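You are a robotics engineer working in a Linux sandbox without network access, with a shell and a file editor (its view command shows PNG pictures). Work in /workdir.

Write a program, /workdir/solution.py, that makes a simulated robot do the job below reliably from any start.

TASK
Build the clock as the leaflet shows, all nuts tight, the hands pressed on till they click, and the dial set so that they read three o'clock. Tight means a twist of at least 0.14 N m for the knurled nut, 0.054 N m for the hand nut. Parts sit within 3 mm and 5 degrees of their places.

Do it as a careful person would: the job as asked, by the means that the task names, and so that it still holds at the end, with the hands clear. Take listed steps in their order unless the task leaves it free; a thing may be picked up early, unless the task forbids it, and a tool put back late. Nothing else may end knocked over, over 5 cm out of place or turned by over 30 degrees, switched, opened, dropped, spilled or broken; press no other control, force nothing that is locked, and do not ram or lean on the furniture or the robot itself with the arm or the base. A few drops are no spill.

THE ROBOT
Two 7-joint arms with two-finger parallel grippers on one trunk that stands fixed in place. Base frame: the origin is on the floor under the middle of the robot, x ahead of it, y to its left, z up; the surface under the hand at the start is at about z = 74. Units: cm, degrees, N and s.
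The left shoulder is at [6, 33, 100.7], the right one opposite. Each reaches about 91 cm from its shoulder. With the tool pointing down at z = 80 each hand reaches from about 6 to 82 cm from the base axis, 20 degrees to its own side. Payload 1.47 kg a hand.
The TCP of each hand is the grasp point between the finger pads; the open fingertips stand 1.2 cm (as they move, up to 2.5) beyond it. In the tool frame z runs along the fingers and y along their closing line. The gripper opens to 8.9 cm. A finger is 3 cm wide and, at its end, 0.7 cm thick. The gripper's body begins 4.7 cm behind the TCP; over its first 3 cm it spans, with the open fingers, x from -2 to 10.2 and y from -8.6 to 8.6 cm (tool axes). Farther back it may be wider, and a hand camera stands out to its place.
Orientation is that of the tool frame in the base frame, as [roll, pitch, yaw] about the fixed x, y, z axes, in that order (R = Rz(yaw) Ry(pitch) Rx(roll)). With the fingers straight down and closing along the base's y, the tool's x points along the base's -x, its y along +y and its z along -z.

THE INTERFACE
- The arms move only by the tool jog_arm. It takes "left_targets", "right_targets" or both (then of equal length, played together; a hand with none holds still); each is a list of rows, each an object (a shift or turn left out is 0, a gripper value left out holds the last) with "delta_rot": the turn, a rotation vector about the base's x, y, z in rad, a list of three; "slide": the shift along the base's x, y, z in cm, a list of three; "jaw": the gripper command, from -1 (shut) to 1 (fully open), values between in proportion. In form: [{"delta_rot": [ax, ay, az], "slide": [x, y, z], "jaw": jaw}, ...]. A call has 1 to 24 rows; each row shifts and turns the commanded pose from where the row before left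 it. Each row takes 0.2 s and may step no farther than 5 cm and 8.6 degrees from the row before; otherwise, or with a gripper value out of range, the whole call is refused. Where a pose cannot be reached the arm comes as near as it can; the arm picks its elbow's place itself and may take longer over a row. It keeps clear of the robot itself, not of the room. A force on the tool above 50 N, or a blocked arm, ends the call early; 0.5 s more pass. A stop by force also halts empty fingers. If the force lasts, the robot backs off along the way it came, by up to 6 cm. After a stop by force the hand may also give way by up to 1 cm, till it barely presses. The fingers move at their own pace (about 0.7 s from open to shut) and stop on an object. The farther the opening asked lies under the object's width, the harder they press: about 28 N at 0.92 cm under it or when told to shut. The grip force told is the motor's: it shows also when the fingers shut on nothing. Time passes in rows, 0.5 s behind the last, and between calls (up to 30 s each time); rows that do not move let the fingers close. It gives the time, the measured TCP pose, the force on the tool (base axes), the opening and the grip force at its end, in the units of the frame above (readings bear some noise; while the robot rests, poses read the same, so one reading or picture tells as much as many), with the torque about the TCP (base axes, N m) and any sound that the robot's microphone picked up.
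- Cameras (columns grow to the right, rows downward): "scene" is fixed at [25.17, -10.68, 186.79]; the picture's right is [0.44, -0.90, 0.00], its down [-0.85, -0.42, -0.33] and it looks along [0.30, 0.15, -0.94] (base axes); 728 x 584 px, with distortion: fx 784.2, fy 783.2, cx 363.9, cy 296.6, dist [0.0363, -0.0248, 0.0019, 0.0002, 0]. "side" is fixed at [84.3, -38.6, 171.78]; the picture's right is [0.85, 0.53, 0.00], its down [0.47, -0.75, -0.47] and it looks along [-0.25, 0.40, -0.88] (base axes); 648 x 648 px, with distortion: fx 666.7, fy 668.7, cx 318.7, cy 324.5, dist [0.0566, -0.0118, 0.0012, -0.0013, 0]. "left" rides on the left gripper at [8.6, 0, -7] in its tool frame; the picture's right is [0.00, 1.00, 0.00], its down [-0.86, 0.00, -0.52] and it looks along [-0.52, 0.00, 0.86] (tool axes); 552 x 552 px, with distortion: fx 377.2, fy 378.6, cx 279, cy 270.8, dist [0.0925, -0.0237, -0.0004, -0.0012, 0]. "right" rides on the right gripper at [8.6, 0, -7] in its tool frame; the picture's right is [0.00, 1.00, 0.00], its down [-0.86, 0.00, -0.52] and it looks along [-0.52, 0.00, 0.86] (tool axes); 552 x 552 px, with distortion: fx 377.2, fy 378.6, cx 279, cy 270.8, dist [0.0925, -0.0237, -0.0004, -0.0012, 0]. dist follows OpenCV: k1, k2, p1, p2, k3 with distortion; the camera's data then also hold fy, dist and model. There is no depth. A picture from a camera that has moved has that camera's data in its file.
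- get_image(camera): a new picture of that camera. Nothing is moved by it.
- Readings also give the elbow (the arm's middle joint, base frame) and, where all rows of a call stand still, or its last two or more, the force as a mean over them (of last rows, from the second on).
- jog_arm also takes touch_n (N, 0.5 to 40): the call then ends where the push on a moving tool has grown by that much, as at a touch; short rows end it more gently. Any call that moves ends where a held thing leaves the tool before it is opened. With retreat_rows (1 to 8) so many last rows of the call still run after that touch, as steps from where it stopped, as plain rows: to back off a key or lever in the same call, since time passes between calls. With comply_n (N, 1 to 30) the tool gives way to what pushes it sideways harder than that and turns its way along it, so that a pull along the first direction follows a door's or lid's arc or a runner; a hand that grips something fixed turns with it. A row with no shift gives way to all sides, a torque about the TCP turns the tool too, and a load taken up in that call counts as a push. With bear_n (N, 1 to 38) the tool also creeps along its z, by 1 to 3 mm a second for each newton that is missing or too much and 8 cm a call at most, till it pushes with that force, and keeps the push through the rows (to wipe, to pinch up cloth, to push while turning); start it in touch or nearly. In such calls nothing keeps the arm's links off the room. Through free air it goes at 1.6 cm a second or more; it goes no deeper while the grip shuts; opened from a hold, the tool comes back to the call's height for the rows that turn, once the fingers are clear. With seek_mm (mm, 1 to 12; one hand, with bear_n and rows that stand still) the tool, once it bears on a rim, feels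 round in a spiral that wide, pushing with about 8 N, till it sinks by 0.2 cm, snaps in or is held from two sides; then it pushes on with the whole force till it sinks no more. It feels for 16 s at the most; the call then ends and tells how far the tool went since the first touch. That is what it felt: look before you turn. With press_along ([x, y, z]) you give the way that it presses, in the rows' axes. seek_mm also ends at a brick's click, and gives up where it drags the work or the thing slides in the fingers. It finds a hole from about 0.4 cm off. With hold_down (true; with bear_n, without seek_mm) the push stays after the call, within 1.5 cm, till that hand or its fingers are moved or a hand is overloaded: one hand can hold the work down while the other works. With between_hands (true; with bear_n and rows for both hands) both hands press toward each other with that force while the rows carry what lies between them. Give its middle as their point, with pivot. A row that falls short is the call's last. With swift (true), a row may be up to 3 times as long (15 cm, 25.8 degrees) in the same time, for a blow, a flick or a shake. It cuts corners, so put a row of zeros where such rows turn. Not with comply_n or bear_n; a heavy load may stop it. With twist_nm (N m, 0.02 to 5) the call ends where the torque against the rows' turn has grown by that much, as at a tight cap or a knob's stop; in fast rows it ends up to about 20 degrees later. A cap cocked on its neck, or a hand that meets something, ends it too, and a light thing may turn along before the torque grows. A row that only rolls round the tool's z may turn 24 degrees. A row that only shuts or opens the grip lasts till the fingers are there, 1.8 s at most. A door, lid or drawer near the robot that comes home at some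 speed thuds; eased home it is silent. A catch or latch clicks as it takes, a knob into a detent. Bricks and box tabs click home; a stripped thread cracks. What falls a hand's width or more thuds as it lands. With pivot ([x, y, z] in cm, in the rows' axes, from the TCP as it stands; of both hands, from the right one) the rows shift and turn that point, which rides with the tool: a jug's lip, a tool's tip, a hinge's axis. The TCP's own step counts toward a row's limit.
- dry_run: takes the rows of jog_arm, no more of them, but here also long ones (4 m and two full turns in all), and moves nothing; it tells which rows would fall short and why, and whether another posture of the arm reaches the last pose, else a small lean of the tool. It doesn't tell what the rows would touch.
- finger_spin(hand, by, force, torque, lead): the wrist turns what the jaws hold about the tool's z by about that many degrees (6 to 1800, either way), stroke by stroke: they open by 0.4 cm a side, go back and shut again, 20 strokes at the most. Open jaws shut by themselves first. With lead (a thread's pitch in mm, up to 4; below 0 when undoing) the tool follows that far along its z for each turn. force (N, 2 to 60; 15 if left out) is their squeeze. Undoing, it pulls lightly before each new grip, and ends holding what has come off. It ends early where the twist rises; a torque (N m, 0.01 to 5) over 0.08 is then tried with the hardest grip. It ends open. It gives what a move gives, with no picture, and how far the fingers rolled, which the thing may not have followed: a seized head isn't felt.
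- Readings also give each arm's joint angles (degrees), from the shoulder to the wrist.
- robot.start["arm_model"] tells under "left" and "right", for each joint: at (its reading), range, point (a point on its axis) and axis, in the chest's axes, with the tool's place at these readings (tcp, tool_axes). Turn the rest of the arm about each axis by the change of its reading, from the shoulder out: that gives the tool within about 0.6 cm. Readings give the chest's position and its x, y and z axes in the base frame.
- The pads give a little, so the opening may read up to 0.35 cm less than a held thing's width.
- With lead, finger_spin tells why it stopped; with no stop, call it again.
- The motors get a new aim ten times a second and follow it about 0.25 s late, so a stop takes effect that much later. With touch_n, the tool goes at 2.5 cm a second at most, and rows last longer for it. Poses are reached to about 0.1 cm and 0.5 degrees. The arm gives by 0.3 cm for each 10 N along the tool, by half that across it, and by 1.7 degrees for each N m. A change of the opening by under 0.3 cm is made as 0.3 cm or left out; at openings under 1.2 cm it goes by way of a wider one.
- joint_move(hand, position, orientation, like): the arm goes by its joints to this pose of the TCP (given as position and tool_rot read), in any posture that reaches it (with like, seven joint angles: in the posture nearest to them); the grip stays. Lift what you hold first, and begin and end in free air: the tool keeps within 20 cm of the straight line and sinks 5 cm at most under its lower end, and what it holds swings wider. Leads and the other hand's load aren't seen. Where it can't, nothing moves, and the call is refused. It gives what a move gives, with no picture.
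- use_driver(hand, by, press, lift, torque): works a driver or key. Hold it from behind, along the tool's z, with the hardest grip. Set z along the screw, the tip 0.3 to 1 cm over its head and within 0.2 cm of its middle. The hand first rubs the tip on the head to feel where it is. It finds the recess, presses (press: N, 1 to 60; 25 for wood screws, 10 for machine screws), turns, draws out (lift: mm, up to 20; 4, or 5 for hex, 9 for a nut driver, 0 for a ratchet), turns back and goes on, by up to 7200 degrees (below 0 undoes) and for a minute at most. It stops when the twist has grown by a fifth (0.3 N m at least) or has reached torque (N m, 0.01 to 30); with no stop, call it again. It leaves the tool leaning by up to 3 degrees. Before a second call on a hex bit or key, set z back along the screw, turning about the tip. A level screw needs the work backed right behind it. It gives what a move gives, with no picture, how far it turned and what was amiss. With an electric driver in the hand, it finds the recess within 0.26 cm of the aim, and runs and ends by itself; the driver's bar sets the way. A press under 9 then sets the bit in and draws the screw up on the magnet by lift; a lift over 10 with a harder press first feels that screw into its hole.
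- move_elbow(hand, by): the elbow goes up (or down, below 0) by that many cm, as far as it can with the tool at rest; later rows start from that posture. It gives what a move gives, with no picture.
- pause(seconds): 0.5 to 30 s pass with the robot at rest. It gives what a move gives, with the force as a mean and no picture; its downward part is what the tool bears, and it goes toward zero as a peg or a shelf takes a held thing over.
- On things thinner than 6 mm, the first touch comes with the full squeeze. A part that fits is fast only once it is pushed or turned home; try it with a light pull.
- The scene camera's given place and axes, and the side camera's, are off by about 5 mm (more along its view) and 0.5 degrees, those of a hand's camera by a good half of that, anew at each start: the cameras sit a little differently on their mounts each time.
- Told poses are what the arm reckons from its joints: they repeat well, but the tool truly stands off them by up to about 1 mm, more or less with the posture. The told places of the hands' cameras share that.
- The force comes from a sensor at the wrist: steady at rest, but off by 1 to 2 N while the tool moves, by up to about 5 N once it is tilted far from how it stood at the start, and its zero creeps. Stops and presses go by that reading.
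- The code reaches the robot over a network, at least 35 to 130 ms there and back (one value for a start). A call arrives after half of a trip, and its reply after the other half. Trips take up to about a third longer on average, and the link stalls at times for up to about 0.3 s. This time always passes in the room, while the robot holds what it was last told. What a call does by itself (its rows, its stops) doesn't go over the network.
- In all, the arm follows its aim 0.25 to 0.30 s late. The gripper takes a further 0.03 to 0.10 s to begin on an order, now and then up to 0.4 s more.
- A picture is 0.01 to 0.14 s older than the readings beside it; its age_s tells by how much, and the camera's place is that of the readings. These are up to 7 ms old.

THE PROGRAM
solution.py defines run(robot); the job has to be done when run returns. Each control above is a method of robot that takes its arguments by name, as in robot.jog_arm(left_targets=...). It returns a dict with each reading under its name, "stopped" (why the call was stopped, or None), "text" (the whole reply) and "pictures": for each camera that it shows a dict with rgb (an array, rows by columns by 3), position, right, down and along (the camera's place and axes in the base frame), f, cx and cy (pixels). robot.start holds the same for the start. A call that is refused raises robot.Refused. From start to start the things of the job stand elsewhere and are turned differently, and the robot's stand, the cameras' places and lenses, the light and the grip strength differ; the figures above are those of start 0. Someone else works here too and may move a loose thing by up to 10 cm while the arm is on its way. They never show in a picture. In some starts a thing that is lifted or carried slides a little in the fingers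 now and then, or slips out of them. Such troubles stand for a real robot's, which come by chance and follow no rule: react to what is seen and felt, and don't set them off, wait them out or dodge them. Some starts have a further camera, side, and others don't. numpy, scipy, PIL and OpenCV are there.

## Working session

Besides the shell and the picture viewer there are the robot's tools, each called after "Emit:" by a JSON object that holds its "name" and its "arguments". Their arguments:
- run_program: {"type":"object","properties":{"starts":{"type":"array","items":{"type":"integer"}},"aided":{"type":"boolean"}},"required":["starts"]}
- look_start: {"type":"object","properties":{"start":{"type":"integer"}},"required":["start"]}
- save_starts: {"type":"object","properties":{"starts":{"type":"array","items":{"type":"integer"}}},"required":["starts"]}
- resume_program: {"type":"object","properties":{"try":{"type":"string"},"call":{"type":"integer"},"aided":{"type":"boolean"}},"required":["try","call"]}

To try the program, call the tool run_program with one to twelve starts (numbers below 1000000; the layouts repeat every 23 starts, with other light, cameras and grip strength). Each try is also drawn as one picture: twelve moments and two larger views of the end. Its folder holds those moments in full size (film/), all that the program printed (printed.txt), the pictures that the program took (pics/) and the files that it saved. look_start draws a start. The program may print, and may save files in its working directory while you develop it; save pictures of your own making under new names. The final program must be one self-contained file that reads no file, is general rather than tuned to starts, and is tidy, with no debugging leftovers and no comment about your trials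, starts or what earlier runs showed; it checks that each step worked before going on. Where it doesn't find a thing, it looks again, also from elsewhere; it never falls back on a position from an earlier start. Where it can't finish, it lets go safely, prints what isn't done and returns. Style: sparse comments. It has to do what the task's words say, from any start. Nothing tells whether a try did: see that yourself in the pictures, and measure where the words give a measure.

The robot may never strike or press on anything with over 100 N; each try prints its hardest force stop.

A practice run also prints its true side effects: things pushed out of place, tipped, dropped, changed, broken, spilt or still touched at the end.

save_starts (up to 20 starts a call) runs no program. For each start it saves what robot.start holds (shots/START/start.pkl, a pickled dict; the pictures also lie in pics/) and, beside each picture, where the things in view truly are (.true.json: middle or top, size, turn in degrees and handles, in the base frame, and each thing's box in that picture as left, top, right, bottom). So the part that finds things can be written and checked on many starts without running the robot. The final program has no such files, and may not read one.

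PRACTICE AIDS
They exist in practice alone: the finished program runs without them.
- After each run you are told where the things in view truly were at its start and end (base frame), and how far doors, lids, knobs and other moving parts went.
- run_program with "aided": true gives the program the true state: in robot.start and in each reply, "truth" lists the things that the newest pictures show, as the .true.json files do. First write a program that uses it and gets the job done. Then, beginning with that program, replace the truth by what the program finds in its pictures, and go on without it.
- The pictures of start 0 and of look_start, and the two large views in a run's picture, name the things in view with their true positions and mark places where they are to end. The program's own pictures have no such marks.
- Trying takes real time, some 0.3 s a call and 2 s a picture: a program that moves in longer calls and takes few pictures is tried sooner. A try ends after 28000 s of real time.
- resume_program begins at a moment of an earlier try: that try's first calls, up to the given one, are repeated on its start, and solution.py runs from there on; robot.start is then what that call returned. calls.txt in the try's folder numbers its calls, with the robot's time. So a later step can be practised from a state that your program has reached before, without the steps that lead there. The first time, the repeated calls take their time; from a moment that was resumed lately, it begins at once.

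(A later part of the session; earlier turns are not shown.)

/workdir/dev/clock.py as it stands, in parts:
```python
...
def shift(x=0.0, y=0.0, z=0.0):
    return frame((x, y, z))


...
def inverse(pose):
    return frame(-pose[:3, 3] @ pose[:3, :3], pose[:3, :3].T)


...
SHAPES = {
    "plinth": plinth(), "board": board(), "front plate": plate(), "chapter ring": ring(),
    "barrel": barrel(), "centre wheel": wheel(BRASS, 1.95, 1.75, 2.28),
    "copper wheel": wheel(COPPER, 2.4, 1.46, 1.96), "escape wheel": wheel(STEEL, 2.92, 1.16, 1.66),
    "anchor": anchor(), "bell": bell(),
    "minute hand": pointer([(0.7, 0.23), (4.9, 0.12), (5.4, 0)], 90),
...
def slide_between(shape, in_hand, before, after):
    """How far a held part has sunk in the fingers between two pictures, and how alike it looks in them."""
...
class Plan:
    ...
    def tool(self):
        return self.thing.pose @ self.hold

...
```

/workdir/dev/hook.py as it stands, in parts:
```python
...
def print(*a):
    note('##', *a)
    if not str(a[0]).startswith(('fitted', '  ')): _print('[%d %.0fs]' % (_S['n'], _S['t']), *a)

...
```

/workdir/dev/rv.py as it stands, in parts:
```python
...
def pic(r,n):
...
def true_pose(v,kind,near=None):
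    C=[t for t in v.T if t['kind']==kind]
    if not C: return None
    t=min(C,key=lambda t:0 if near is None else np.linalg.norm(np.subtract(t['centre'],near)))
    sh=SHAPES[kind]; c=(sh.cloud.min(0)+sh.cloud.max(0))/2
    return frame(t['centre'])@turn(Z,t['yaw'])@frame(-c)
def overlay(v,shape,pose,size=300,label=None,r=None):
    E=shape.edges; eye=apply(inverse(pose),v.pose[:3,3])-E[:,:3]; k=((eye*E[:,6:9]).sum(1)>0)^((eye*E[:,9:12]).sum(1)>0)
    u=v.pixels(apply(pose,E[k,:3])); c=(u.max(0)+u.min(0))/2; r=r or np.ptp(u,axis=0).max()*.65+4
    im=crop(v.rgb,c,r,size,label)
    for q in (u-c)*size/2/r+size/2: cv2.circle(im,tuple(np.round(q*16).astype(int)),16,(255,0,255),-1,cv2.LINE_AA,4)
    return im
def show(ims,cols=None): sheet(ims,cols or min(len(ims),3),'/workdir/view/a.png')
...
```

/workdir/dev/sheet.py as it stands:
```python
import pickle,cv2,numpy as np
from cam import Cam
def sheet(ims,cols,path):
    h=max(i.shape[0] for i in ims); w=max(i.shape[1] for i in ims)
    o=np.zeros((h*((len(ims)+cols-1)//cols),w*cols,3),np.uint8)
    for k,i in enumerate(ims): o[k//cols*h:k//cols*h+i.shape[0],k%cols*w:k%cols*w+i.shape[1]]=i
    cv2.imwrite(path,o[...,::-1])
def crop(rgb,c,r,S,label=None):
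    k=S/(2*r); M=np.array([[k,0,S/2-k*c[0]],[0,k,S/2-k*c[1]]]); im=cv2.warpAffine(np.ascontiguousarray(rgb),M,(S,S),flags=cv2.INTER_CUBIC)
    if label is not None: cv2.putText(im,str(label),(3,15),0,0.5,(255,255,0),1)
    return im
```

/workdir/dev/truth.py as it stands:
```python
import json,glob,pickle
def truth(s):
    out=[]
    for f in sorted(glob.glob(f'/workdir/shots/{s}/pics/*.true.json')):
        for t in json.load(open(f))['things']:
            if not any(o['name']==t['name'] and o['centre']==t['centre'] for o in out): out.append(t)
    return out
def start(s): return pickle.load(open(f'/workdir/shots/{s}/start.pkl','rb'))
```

```bash
cd /workdir/dev; cat > t14.py <<'EOF'
from rv import *
ims=[]
for r,a,b in (('021_start70',458,463),):
    A,B=pic(r,a),pic(r,b)
    for v in (A,B):
        P=true_pose(v,'hand nut'); print((inverse(v.tool)@P)[:3,3],[t for t in v.T if t['kind']=='hand nut'])
    H=inverse(A.tool)@shift(45.01,3.09,73.96)
    print(slide_between(SHAPES['hand nut'],H,A,B))
    ims+=[overlay(v,SHAPES['hand nut'],v.tool@H,380,r=60) for v in (A,B)]
show(ims,2)
EOF
OMP_NUM_THREADS=1 python t14.py; cd ../runs; grep -h "^recheck" 01[5-9]*/trace.txt 02*/trace.txt | sed 's/recheck([0-9.s]*): //; s/ at .* err / /; s/\[ */[/; s/  */ /g' | awk '{z=$(NF-6); gsub(/[\]\[]/,"",z); if (z=="") z=$(NF-7); if ($2>0.05 || z>0.2 || z<-0.2) print}' | cut -c1-100
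```

```text
[ 0.08 -0.07  2.62] [{'name': 'hand nut', 'centre': [45.2, 3.0, 74.6], 'size': [1.6, 1.6, 1.1], 'yaw': 142.0, 'tilt': 0, 'foot_top_z': [74.0, 75.1], 'kind': 'hand nut'}]
[ 0.12 -0.05  2.48] [{'name': 'hand nut', 'centre': [61.5, 3.2, 87.6], 'size': [1.6, 1.6, 1.1], 'yaw': 152.0, 'tilt': 0, 'foot_top_z': [87.0, 88.1], 'kind': 'hand nut'}]
(-0.2, 0.6007683931758137)
slid 0.00 barrel [-0.02 0. -0.03] y0.0 true tilt 0 foot 86.6
slid 0.00 copper wheel [-0.03 -0.02 -0.03] y0.0 true tilt 1 foot 86.7
slid 0.00 copper wheel [0.04 0.03 -0.01] y0.0 true tilt 0 foot 81.5
slid 0.23 front plate [0.2 -0.14 -0.03] y-0.1 true tilt 3 foot 86.2
slid 0.22 front plate [0.25 -0.14 -0. ] y0.5 true tilt 3 foot 80.7
slid 0.00 knurled nut [0.09 0.04 -0.07] y0.0 true tilt 0 foot 86.6
slid 0.00 bell [0.03 0.01 -0.01] y0.0 true tilt 0 foot 81.2
slid 0.00 chapter ring [-0.09 -0.02 -0.01] y-0.4 true tilt 0 foot 83.3
slid 0.00 hour hand [0.14 -0.01 -0.07] y0.6 true tilt 1 foot 86.6
slid 0.00 front plate [-0.21 -0.11 -0.15] y0.1 true tilt 0 foot 86.6
slid 0.00 front plate [-0.17 -0.04 -0.08] y0.8 true tilt 1 foot 85.5
slid 0.00 knurled nut [-0.01 -0.08 -0.02] y0.0 true tilt 0 foot 86.7
slid 0.00 minute hand [-0.11 -0.07 -0.17] y-0.5 true tilt 0 foot 86.5
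slid 0.00 hand nut [-0.13 0.03 -0.18] y0.0 true tilt 0 foot 86.5
slid 0.00 escape wheel [0.15 -0.03 -0.01] y0.0 true tilt 1 foot 86.5
slid 0.00 anchor [-0.05 0.07 -0.14] y1.5 true tilt 1 foot 86.6
slid 0.00 front plate [-0.14 -0.04 -0.02] y0.5 true tilt 1 foot 86.5
slid 0.00 bell [-0.37 -0.18 0.21] y0.0 true tilt 1 foot 81.0
slid 0.00 chapter ring [-0.03 -0.07 -0.05] y0.0 true tilt 0 foot 83.4
slid 0.00 copper wheel [-0.01 0.09 -0.02] y0.0 true tilt 1 foot 81.4
slid 0.00 escape wheel [0.06 0.07 -0.04] y0.0 true tilt 1 foot 86.6
slid 0.00 escape wheel [0.08 0.1 -0.06] y0.0 true tilt 1 foot 81.4
slid 0.00 knurled nut [-0.02 -0.1 -0.03] y0.0 true tilt 0 foot 86.7
slid 0.00 bell [-0.07 0.08 -0.04] y0.0 true tilt 0 foot 81.3
slid 0.00 knurled nut [-0.01 -0.09 -0.04] y0.0 true tilt 0 foot 86.8
slid 0.00 knurled nut [-0.11 -0.11 -0.02] y0.0 true tilt 0 foot 82.6
slid 0.00 chapter ring [-0.06 -0.11 -0.02] y-0.3 true tilt 0 foot 86.7
slid 0.00 minute hand [-0. 0.11 -0.02] y0.5 true tilt 0 foot 86.7
slid 0.00 escape wheel [0.01 -0.04 -0.03] y0.0 true tilt 1 foot 86.6
slid 0.00 escape wheel [0.01 -0.02 -0.04] y0.0 true tilt 1 foot 81.4
slid 0.00 anchor [-0.29 0.06 -0.04] y0.0 true tilt 0 foot 81.4
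slid 0.00 knurled nut [-0.05 0.11 -0.04] y0.0 true tilt 1 foot 86.6
slid 0.00 knurled nut [-0.01 0.08 -0.06] y0.0 true tilt 1 foot 83.2
slid 0.00 knurled nut [-0.1 -0.22 -0.01] y0.0 true tilt 0 foot 86.6
slid 0.00 knurled nut [-0.12 -0.23 -0.07] y0.0 true tilt 0 foot 83.2
slid 0.00 knurled nut [0.03 0.01 -0.05] y0.0 true tilt 0 foot 86.6
slid 0.00 chapter ring [-0.08 0.02 -0.02] y1.0 true tilt 0 foot 86.7
slid 0.00 hour hand [0.22 -0.18 0.22] y1.8 true tilt 5 foot 86.3
slid 0.00 barrel [-0.05 -0.09 -0.05] y0.0 true tilt 0 foot 86.6
slid 0.00 barrel [-0.02 -0.08 -0.01] y0.0 true tilt 0 foot 81.5
slid 0.00 centre wheel [-0.04 -0.13 -0.01] y0.0 true tilt 1 foot 86.6
slid 0.00 escape wheel [-0.05 -0.02 -0.06] y0.0 true tilt 0 foot 86.8
slid 0.00 escape wheel [-0.01 -0. -0.06] y0.0 true tilt 0 foot 81.5
slid 0.00 anchor [-0.04 -0.12 -0.04] y1.5 true tilt 1 foot 86.7
slid 0.00 anchor [-0.03 -0.11 -0.08] y1.0 true tilt 1 foot 81.4
slid 0.00 front plate [0.04 0.04 -0.06] y0.1 true tilt 1 foot 86.6
slid 0.00 barrel [-0.11 -0.03 -0.02] y0.0 true tilt 1 foot 81.3
slid 0.00 barrel [-0.07 -0.06 -0.02] y0.0 true tilt 1 foot 80.4
slid 0.15 barrel [-0.08 0.08 -0.16] y0.0 true tilt 9 foot 79.7
slid 0.15 barrel [-0.07 0.06 -0.13] y0.0 true tilt 9 foot 79.7
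slid 0.25 barrel [-0.14 0.17 -0.25] y0.0 true tilt 12 foot 79.5
slid 0.20 barrel [-0.09 0.14 -0.18] y0.0 true tilt 12 foot 79.5
slid 0.20 barrel [-0.18 0.14 -0.21] y0.0 true tilt 12 foot 86.1
slid 0.20 barrel [-0.12 0.13 -0.19] y0.0 true tilt 12 foot 80.9
slid 0.23 barrel [-0.14 0.13 -0.24] y0.0 true tilt 12 foot 79.6
slid 0.23 barrel [-0.17 0.16 -0.26] y0.0 true tilt 12 foot 79.6
slid 0.22 barrel [-0.08 0.15 -0.26] y0.0 true tilt 12 foot 79.6
slid 0.27 barrel [-0.1 0.14 -0.31] y0.0 true tilt 12 foot 79.6
slid 0.25 barrel [-0.11 0.17 -0.3 ] y0.0 true tilt 12 foot 79.6
slid 0.00 barrel [-0.08 -0.16 -0.01] y0.0 true tilt 10 foot 79.6
slid 0.00 barrel [-0.08 -0.1 -0.02] y0.0 true tilt 10 foot 79.7
slid 0.00 barrel [-0.07 -0.15 -0.01] y0.0 true tilt 12 foot 79.5
slid 0.00 barrel [0.09 0.08 -0.04] y0.0 true tilt 1 foot 81.4
slid 0.00 centre wheel [0.14 0.05 -0.01] y0.0 true tilt 1 foot 86.7
slid 0.00 copper wheel [-0.1 -0.12 -0.04] y0.0 true tilt 0 foot 86.8
slid 0.00 copper wheel [-0.06 -0.13 -0.03] y0.0 true tilt 1 foot 81.5
slid 0.00 escape wheel [-0.13 -0.1 -0.01] y0.0 true tilt 1 foot 81.4
slid 0.00 front plate [-0.09 -0.11 -0.08] y-0.4 true tilt 0 foot 86.6
slid 0.00 knurled nut [-0.08 -0.08 -0.01] y0.0 true tilt 0 foot 86.7
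slid 0.00 knurled nut [-0.03 -0.14 -0.04] y0.0 true tilt 0 foot 83.3
slid 0.00 centre wheel [-0.07 -0.07 -0.01] y0.0 true tilt 0 foot 86.7
slid 0.00 anchor [-0.05 -0.01 -0.01] y-0.0 true tilt 1 foot 86.7
slid 0.00 anchor [-0.04 -0.04 -0.02] y0.4 true tilt 1 foot 81.5
slid 0.00 centre wheel [0.11 -0.01 -0.03] y0.0 true tilt 0 foot 86.6
slid 0.00 escape wheel [-0.09 -0.11 -0.12] y0.0 true tilt 1 foot 86.7
slid 0.00 escape wheel [-0.16 -0.12 -0.11] y0.0 true tilt 1 foot 81.5
slid 0.00 front plate [-0.09 -0.12 -0.03] y-0.4 true tilt 1 foot 86.6
slid 0.00 chapter ring [-0.09 -0.15 -0.09] y0.2 true tilt 0 foot 86.6
slid 0.00 minute hand [0.18 0.21 0.23] y-0.4 true tilt 1 foot 85.5
slid 0.00 hand nut [-0.01 -0.06 -0.03] y0.0 true tilt 0 foot 86.7
slid 0.00 barrel [0.06 -0.08 -0.06] y0.0 true tilt 0 foot 86.8
slid 0.00 barrel [0.05 -0.03 -0.06] y0.0 true tilt 0 foot 81.4
slid 0.00 barrel [0.03 -0.02 -0.05] y0.0 true tilt 1 foot 86.6
slid 0.00 copper wheel [0.16 0. -0.05] y0.0 true tilt 1 foot 86.6
slid 0.00 anchor [-0.32 0.01 -0.01] y-0.0 true tilt 0 foot 81.4
slid 0.00 front plate [0.03 -0.09 -0.03] y0.2 true tilt 0 foot 86.6
slid 0.00 knurled nut [-0.11 -0.2 -0.03] y0.0 true tilt 1 foot 86.6
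slid 0.00 knurled nut [-0.09 -0.21 -0.05] y0.0 true tilt 1 foot 83.2
slid 0.00 knurled nut [-0.08 -0.21 -0.01] y0.0 true tilt 1 foot 82.3
slid 0.00 chapter ring [-0.11 0.01 -0.01] y0.7 true tilt 0 foot 86.7
slid 0.00 chapter ring [-0.08 -0.03 -0.03] y0.7 true tilt 0 foot 83.3
slid 0.00 centre wheel [0.04 0.06 0.3 ] y0.0 true tilt 1 foot 86.2
slid 0.00 centre wheel [0.07 0.06 0.29] y0.0 true tilt 0 foot 76.5
slid 0.00 centre wheel [0.06 -0.02 0.28] y0.0 true tilt 0 foot 76.5
slid 0.00 escape wheel [-0.01 -0.16 -0.03] y0.0 true tilt 1 foot 81.4
slid 0.00 front plate [-0.02 -0.15 -0.01] y0.5 true tilt 0 foot 86.7
slid 0.00 knurled nut [-0.14 -0.06 -0.01] y0.0 true tilt 1 foot 86.6
slid 0.00 bell [0.09 0.06 -0.02] y0.0 true tilt 1 foot 86.6
slid 0.00 anchor [-0.04 -0.07 -0.05] y0.4 true tilt 1 foot 86.6
slid 0.00 front plate [0.02 0.12 -0.01] y-1.1 true tilt 0 foot 86.7
slid 0.00 knurled nut [0.02 0.11 -0.01] y0.0 true tilt 1 foot 86.6
slid 0.00 bell [0.13 0.05 -0.01] y0.0 true tilt 0 foot 86.6
slid 0.00 minute hand [0. -0.28 0.29] y-0.0 true tilt 0 foot 86.5
slid 0.00 centre wheel [0.08 -0.16 -0.06] y0.0 true tilt 0 foot 86.7
slid 0.00 escape wheel [0.02 -0.14 -0.13] y0.0 true tilt 1 foot 86.7
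slid 0.00 escape wheel [-0. -0.15 -0.09] y0.0 true tilt 0 foot 81.6
slid 0.00 anchor [-0.19 -0.14 -0.02] y-1.3 true tilt 1 foot 81.4
slid 0.00 front plate [-0. -0.11 -0.05] y-0.4 true tilt 1 foot 86.7
slid 0.00 knurled nut [-0.11 -0.07 -0.04] y0.0 true tilt 1 foot 86.6
slid 0.00 knurled nut [-0.05 -0.07 -0.01] y0.0 true tilt 1 foot 83.2
slid 0.00 bell [0.09 0.08 -0.01] y0.0 true tilt 0 foot 81.2
slid 0.00 chapter ring [-0.05 -0.11 -0.02] y0.7 true tilt 1 foot 83.2
slid 0.00 hour hand [-0.31 -0.45 -0.03] y-14.2 true tilt 0 foot 86.7
slid 0.00 minute hand [0.12 -0.01 0.25] y0.1 true tilt 2 foot 86.3
slid 0.00 hand nut [-0.03 -0.17 -0.01] y0.0 true tilt 0 foot 86.6
slid 0.00 barrel [0.07 -0.11 -0.04] y0.0 true tilt 1 foot 86.7
slid 0.00 escape wheel [0.01 0.03 -0.04] y0.0 true tilt 2 foot 86.6
slid 0.00 escape wheel [0.02 0.06 -0.04] y0.0 true tilt 2 foot 81.4
slid 0.00 anchor [0.13 -0.17 -0.09] y1.5 true tilt 2 foot 86.7
slid 0.00 anchor [0.19 -0.13 -0.11] y2.0 true tilt 2 foot 81.5
slid 0.18 knurled nut [0.02 -0.11 0.07] y0.0 true tilt 0 foot 86.4
slid 0.15 knurled nut [0.09 -0.07 0.11] y0.0 true tilt 0 foot 83.2
slid 0.00 chapter ring [-0.09 0.01 -0.04] y-0.6 true tilt 0 foot 86.6
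slid 0.00 chapter ring [-0.15 -0.03 -0.05] y-1.1 true tilt 0 foot 83.4
slid 0.00 hour hand [0.02 -0.27 0.27] y0.2 true tilt 1 foot 86.4
slid 0.00 hour hand [0.07 -0.31 0.23] y0.2 true tilt 2 foot 85.5
slid 0.00 hour hand [-0.1 -0.22 -0.07] y-2.9 true tilt 11 foot 84.6
slid 0.00 hand nut [-0.18 -0.01 -0.06] y0.0 true tilt 1 foot 85.4
slid 0.00 escape wheel [-0.09 0.11 -0.03] y0.0 true tilt 0 foot 86.8
slid 0.00 escape wheel [-0.06 0.1 -0.01] y0.0 true tilt 0 foot 81.5
slid 0.00 front plate [0.02 0.08 -0.03] y-0.7 true tilt 2 foot 86.7
slid 0.00 knurled nut [0.11 0.09 -0.08] y0.0 true tilt 0 foot 83.2
slid 0.00 minute hand [0.21 0.04 0.38] y0.2 true tilt 2 foot 86.2
slid 0.00 minute hand [0.26 0.1 0.39] y0.2 true tilt 2 foot 85.5
slid 0.98 minute hand [0.2 -0.09 -0.77] y-2.1 true tilt 5 foot 83.6
slid 0.00 hand nut [-0.16 0.06 -0.04] y0.0 true tilt 1 foot 86.7
slid 0.00 escape wheel [0.12 -0.03 -0.02] y0.0 true tilt 1 foot 86.6
slid 0.00 escape wheel [0.11 0.04 -0.03] y0.0 true tilt 1 foot 81.5
slid 0.00 front plate [0.09 0.02 -0.05] y-0.2 true tilt 0 foot 86.7
slid 0.00 bell [-0.16 -0.05 -0.01] y0.0 true tilt 0 foot 86.7
slid 0.00 bell [-0.18 -0.01 -0.01] y0.0 true tilt 0 foot 81.2
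slid 0.00 knurled nut [0.07 0.09 -0.09] y0.0 true tilt 0 foot 86.7
slid 0.00 knurled nut [0.05 0.07 -0.03] y0.0 true tilt 0 foot 82.6
slid 0.00 minute hand [-0.22 -0.11 -0.02] y0.1 true tilt 0 foot 86.6
slid 0.43 barrel [-0.15 0.04 0.04] y0.0 true tilt 1 foot 86.2
slid 0.43 barrel [-0.1 0.02 0.05] y0.0 true tilt 0 foot 81.5
slid 0.00 copper wheel [-0.11 -0.06 -0.03] y0.0 true tilt 0 foot 86.8
slid 0.00 front plate [0.1 0.07 -0.05] y0.3 true tilt 0 foot 86.7
slid 0.00 knurled nut [0.2 0.05 -0.01] y0.0 true tilt 1 foot 83.3
slid 0.00 knurled nut [0.12 0.05 -0.04] y0.0 true tilt 0 foot 81.8
slid 0.00 knurled nut [-0.08 0.14 -0.05] y0.0 true tilt 1 foot 83.3
slid 0.00 bell [-0.08 0.02 0.21] y0.0 true tilt 3 foot 86.4
slid 0.00 chapter ring [0.1 0.05 -0.02] y0.2 true tilt 0 foot 86.8
slid 0.00 hour hand [0.01 -0.07 0.22] y0.7 true tilt 3 foot 86.4
slid 0.00 minute hand [0.16 0.01 0.41] y0.1 true tilt 1 foot 86.4
slid 0.00 minute hand [0.11 -0. 0.33] y0.1 true tilt 2 foot 83.6
slid 0.00 escape wheel [0.02 -0.11 -0.02] y0.0 true tilt 0 foot 81.3
slid 0.00 anchor [0.09 -0.15 -0.14] y0.1 true tilt 2 foot 86.7
slid 0.00 anchor [0.03 -0.1 -0.12] y0.1 true tilt 2 foot 81.6
slid 0.00 knurled nut [0.05 -0.09 -0.01] y0.0 true tilt 0 foot 86.7
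slid 0.00 minute hand [-0.06 -0.01 -0.06] y0.5 true tilt 1 foot 86.8
slid 0.00 hand nut [-0.13 -0.01 -0.04] y0.0 true tilt 0 foot 85.5
slid 0.00 barrel [-0.04 0.04 -0.01] y0.0 true tilt 0 foot 81.5
slid 0.00 copper wheel [-0.04 -0.02 -0.03] y0.0 true tilt 0 foot 86.7
slid 0.00 escape wheel [-0.07 -0.11 -0.01] y0.0 true tilt 1 foot 81.4
slid 0.00 bell [-0.09 0.04 -0.02] y0.0 true tilt 1 foot 86.6
slid 0.00 knurled nut [-0.02 -0. -0.01] y0.0 true tilt 0 foot 86.7
slid 0.00 chapter ring [-0.05 -0.1 -0.02] y0.7 true tilt 1 foot 83.3
slid 0.00 hand nut [-0.02 -0.05 -0.01] y0.0 true tilt 0 foot 86.7
slid 0.00 barrel [-0.11 0.01 -0.07] y0.0 true tilt 1 foot 81.5
slid 0.00 escape wheel [0.06 0.07 -0.02] y0.0 true tilt 0 foot 81.5
slid 0.00 bell [-0.03 0.04 -0.02] y0.0 true tilt 1 foot 81.2
slid 0.00 chapter ring [0.02 0.14 -0.01] y0.6 true tilt 1 foot 86.7
slid 0.00 chapter ring [0.01 0.06 -0.03] y0.1 true tilt 1 foot 83.4
slid 0.00 hour hand [-0.03 -0.21 0.22] y0.4 true tilt 1 foot 86.5
slid 0.00 barrel [-0.12 0. -0.02] y0.0 true tilt 0 foot 86.6
slid 0.00 escape wheel [-0.1 -0.01 -0.03] y0.0 true tilt 0 foot 86.7
slid 0.00 escape wheel [-0.07 0.01 -0.06] y0.0 true tilt 0 foot 81.5
slid 0.00 anchor [0.11 0.19 -0.02] y-0.9 true tilt 0 foot 86.7
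slid 0.00 anchor [0.09 0.22 -0.09] y-0.4 true tilt 1 foot 81.4
slid 0.00 front plate [0.09 0.26 -0.01] y0.7 true tilt 1 foot 86.6
slid 0.17 knurled nut [0.15 0.21 0.08] y0.0 true tilt 1 foot 86.3
slid 0.18 knurled nut [0.1 0.2 0.05] y0.0 true tilt 1 foot 83.2
slid 0.00 knurled nut [0.07 0.17 -0.04] y0.0 true tilt 1 foot 86.6
slid 0.00 bell [0.13 0.12 -0.13] y0.0 true tilt 0 foot 86.7
slid 0.00 bell [0.09 0.12 -0.13] y0.0 true tilt 0 foot 81.3
slid 0.00 knurled nut [0.13 0.13 -0.12] y0.0 true tilt 0 foot 86.7
slid 0.00 knurled nut [0.11 0.07 -0.12] y0.0 true tilt 0 foot 82.6
slid 0.00 chapter ring [-0.05 0.15 -0.09] y-0.9 true tilt 0 foot 86.7
slid 0.00 chapter ring [0.01 0.15 -0.06] y-0.9 true tilt 0 foot 83.4
slid 0.00 hand nut [0.09 0.15 -0.01] y0.0 true tilt 0 foot 86.7
```

View /workdir/view/a.png

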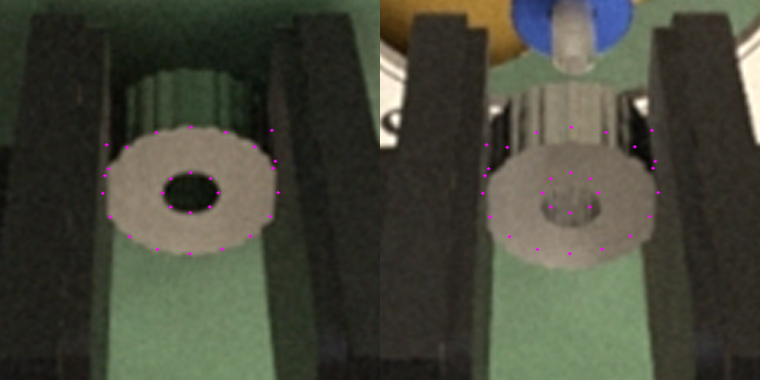

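```bash
cd /workdir; ls; cat dev/cfg.json; wc -l dev/src/*.py; cat dev/build.sh; cat dev/hook.py
```

```text
dev
pics
runs
shots
solution.py
start0
view
{"state": "021_start70/state430.pkl"}
    85 dev/src/a_base.py
   317 dev/src/b_shapes.py
   244 dev/src/c_vision.py
   384 dev/src/d_find.py
   211 dev/src/e_arm.py
   192 dev/src/f_plan.py
   653 dev/src/g_job.py
  2086 total
#!/bin/bash
# build.sh [dev]: concatenates src/*.py into dev/clock.py and solution.py
cd /workdir/dev; cat src/*.py > clock.py
if [ "$1" = dev ]; then cat clock.py hook.py > ../solution.py; elif [ "$1" = final ]; then cp clock.py ../solution.py; fi


# ================================================================ development hook
import pickle, time, traceback, json, os, resource
CFG = json.load(open('/workdir/dev/cfg.json'))
np.set_printoptions(precision=2, suppress=True, linewidth=200)
_NAME = {'clock plinth': 'plinth', 'wheel board': 'board', 'spring barrel': 'barrel', 'clock anchor': 'anchor', 'clock bell': 'bell'}
_T = open('trace.txt', 'w', buffering=1)
_S = dict(n=0, t=0, truth=[], pics=0, depth=0, all=[])
_print = print
def note(*a): _print(*a, file=_T)
def print(*a):
    note('##', *a)
    if not str(a[0]).startswith(('fitted', '  ')): _print('[%d %.0fs]' % (_S['n'], _S['t']), *a)

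class Proxy:
    def __init__(s, robot, start): s.r, s.start, s.Refused = robot, start, robot.Refused
    def __getattr__(s, name):
        def call(**k):
            try: r = getattr(s.r, name)(**k)
            except s.Refused as e:
                note('   .refused', name, e); raise
            _S['n'] += 1; _S['t'] = r.get('t', _S['t'])
            if name == 'get_image':
                _S['pics'] += 1; _S['truth'] = [t for t in r.get('truth') or [] if 'centre' in t]; _S['all'] += _S['truth']
                p = r['pictures'][k['camera']]; p['n'] = _S['n']
                pickle.dump((dict(p, rgb=cv2.imencode('.png', p['rgb'])[1]), _S['truth'], {q: v for q, v in r.items() if q not in ('pictures', 'truth', 'text')}), open('p%04d.pkl' % _S['n'], 'wb'))
                note('   .%d pic %s' % (_S['n'], k['camera']))
                return r
            h = k.get('hand') or ('left' if 'left_targets' in k else 'right')
            rows = k.get(h + '_targets', [])
            o = {q: (np.round(v, 1).tolist() if isinstance(v, list) else v) for q, v in k.items() if q not in ('hand', h + '_targets', 'orientation', 'position', 'like', 'press_along')}
            note('   .%d %.0fs %s %s%d %s p%s F%s w%.2f J%s %s %s' % (_S['n'], _S['t'], name[:5], h[0], len(rows), o or '', np.array(r[h + '_position']), np.array(r[h + '_force']).round(1), r[h + '_opening'],
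                 np.array(r[h + '_joint angles']).round().astype(int).tolist(), 'STOP ' + r['stopped'] if r['stopped'] else '', 'HEARD ' + str(r['heard']) if r.get('heard') else ''))
            if name == 'finger_spin' or 'seek_mm' in k: note('    ', {q: v for q, v in r.items() if q not in ('text', 'pictures', 'truth', 't', 'stopped') and not q.startswith(('left', 'right', 'chest'))})
            return r
        return call

def versus(kind, pose, pool=None):
    sh = SHAPES[kind]; c = (sh.cloud.min(0) + sh.cloud.max(0)) / 2; p = apply(pose, c)
    C = [t for t in (pool or _S['truth']) if _NAME.get(t['name'], t['name']) == kind]
    o = '%s at %s y%.0f t%.0f' % (kind, pose[:3, 3], heading(pose), tilt(pose))
    if not C: return o
    t = min(C[::-1], key=lambda t: np.linalg.norm(p - t['centre']))
    return o + ' | err %s y%.1f true tilt %s foot %s' % (p - t['centre'], wrap(heading(pose) - t['yaw'], sh.period) if sh.period else 0, t['tilt'], t['foot_top_z'][0])

def after(cls, name, report):
    old = getattr(cls, name)
    def new(self, *a, **k):
        t0 = time.process_time(); out = old(self, *a, **k)
        note('%s(%.1fs):' % (name, time.process_time() - t0), report(self, out, *a, **k)); return out
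    setattr(cls, name, new)

exec(open('/workdir/dev/reports.py').read())

def snapshot(job):
    robots = [a.robot for a in job.arms]
    for a in job.arms: a.robot = None; a.reply = {k: v for k, v in a.reply.items() if k not in ('pictures',)}
    pickle.dump({k: ([dict(a.__dict__, held=None) for a in v] if k == 'arms' else plain(v)) for k, v in job.__dict__.items()}, open('state%d.pkl' % _S['n'], 'wb'))
    for a, r in zip(job.arms, robots): a.robot = r
def plain(v):
    if isinstance(v, list): return [plain(x) for x in v]
    if isinstance(v, (Thing, Step, Ground)): return ('@', type(v).__name__, {k: plain(x) for k, x in v.__dict__.items()})
    return v
def unplain(v):
    if isinstance(v, list): return [unplain(x) for x in v]
    if isinstance(v, tuple) and v and isinstance(v[0], str) and v[0] == '@':
        o = object.__new__(globals()[v[1]]); o.__dict__.update({k: unplain(x) for k, x in v[2].items()}); return o
    return v
_place = Job.place
def place(self, step):
    note('\n=== %s (call %d, %.0fs, cpu %.0f)' % (step.kind, _S['n'], _S['t'], time.process_time())); snapshot(self)
    if len(STEPS) - len(self.todo) >= CFG.get('until', 99): raise KeyboardInterrupt
    return _place(self, step)
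Job.place = place

def run(robot):
    try:
        if 'arm_model' in robot.start and not CFG.get('state'): job = Job(Proxy(robot, robot.start))
        else:
            st = pickle.load(open('/workdir/runs/' + CFG['state'], 'rb')); job = object.__new__(Job); px = Proxy(robot, robot.start)
            _S['n'] = int(CFG['state'].split('state')[1][:-4])
            job.__dict__.update({k: unplain(v) for k, v in st.items()}); job.arms = [object.__new__(Arm) for _ in range(2)]
            job.todo = STEPS[-len(job.todo):]; job.brought = False
            for a, d in zip(job.arms, st['arms']): a.__dict__.update(d); a.robot = px
        job.build()
    except KeyboardInterrupt: pass
    except Exception:
        note(traceback.format_exc()); _print(traceback.format_exc()[-700:])
    _print('calls %d pics %d sim %.0fs cpu %.0fs mem %dMB' % (_S['n'], _S['pics'], _S['t'], time.process_time(), resource.getrusage(0).ru_maxrss / 1024))
```

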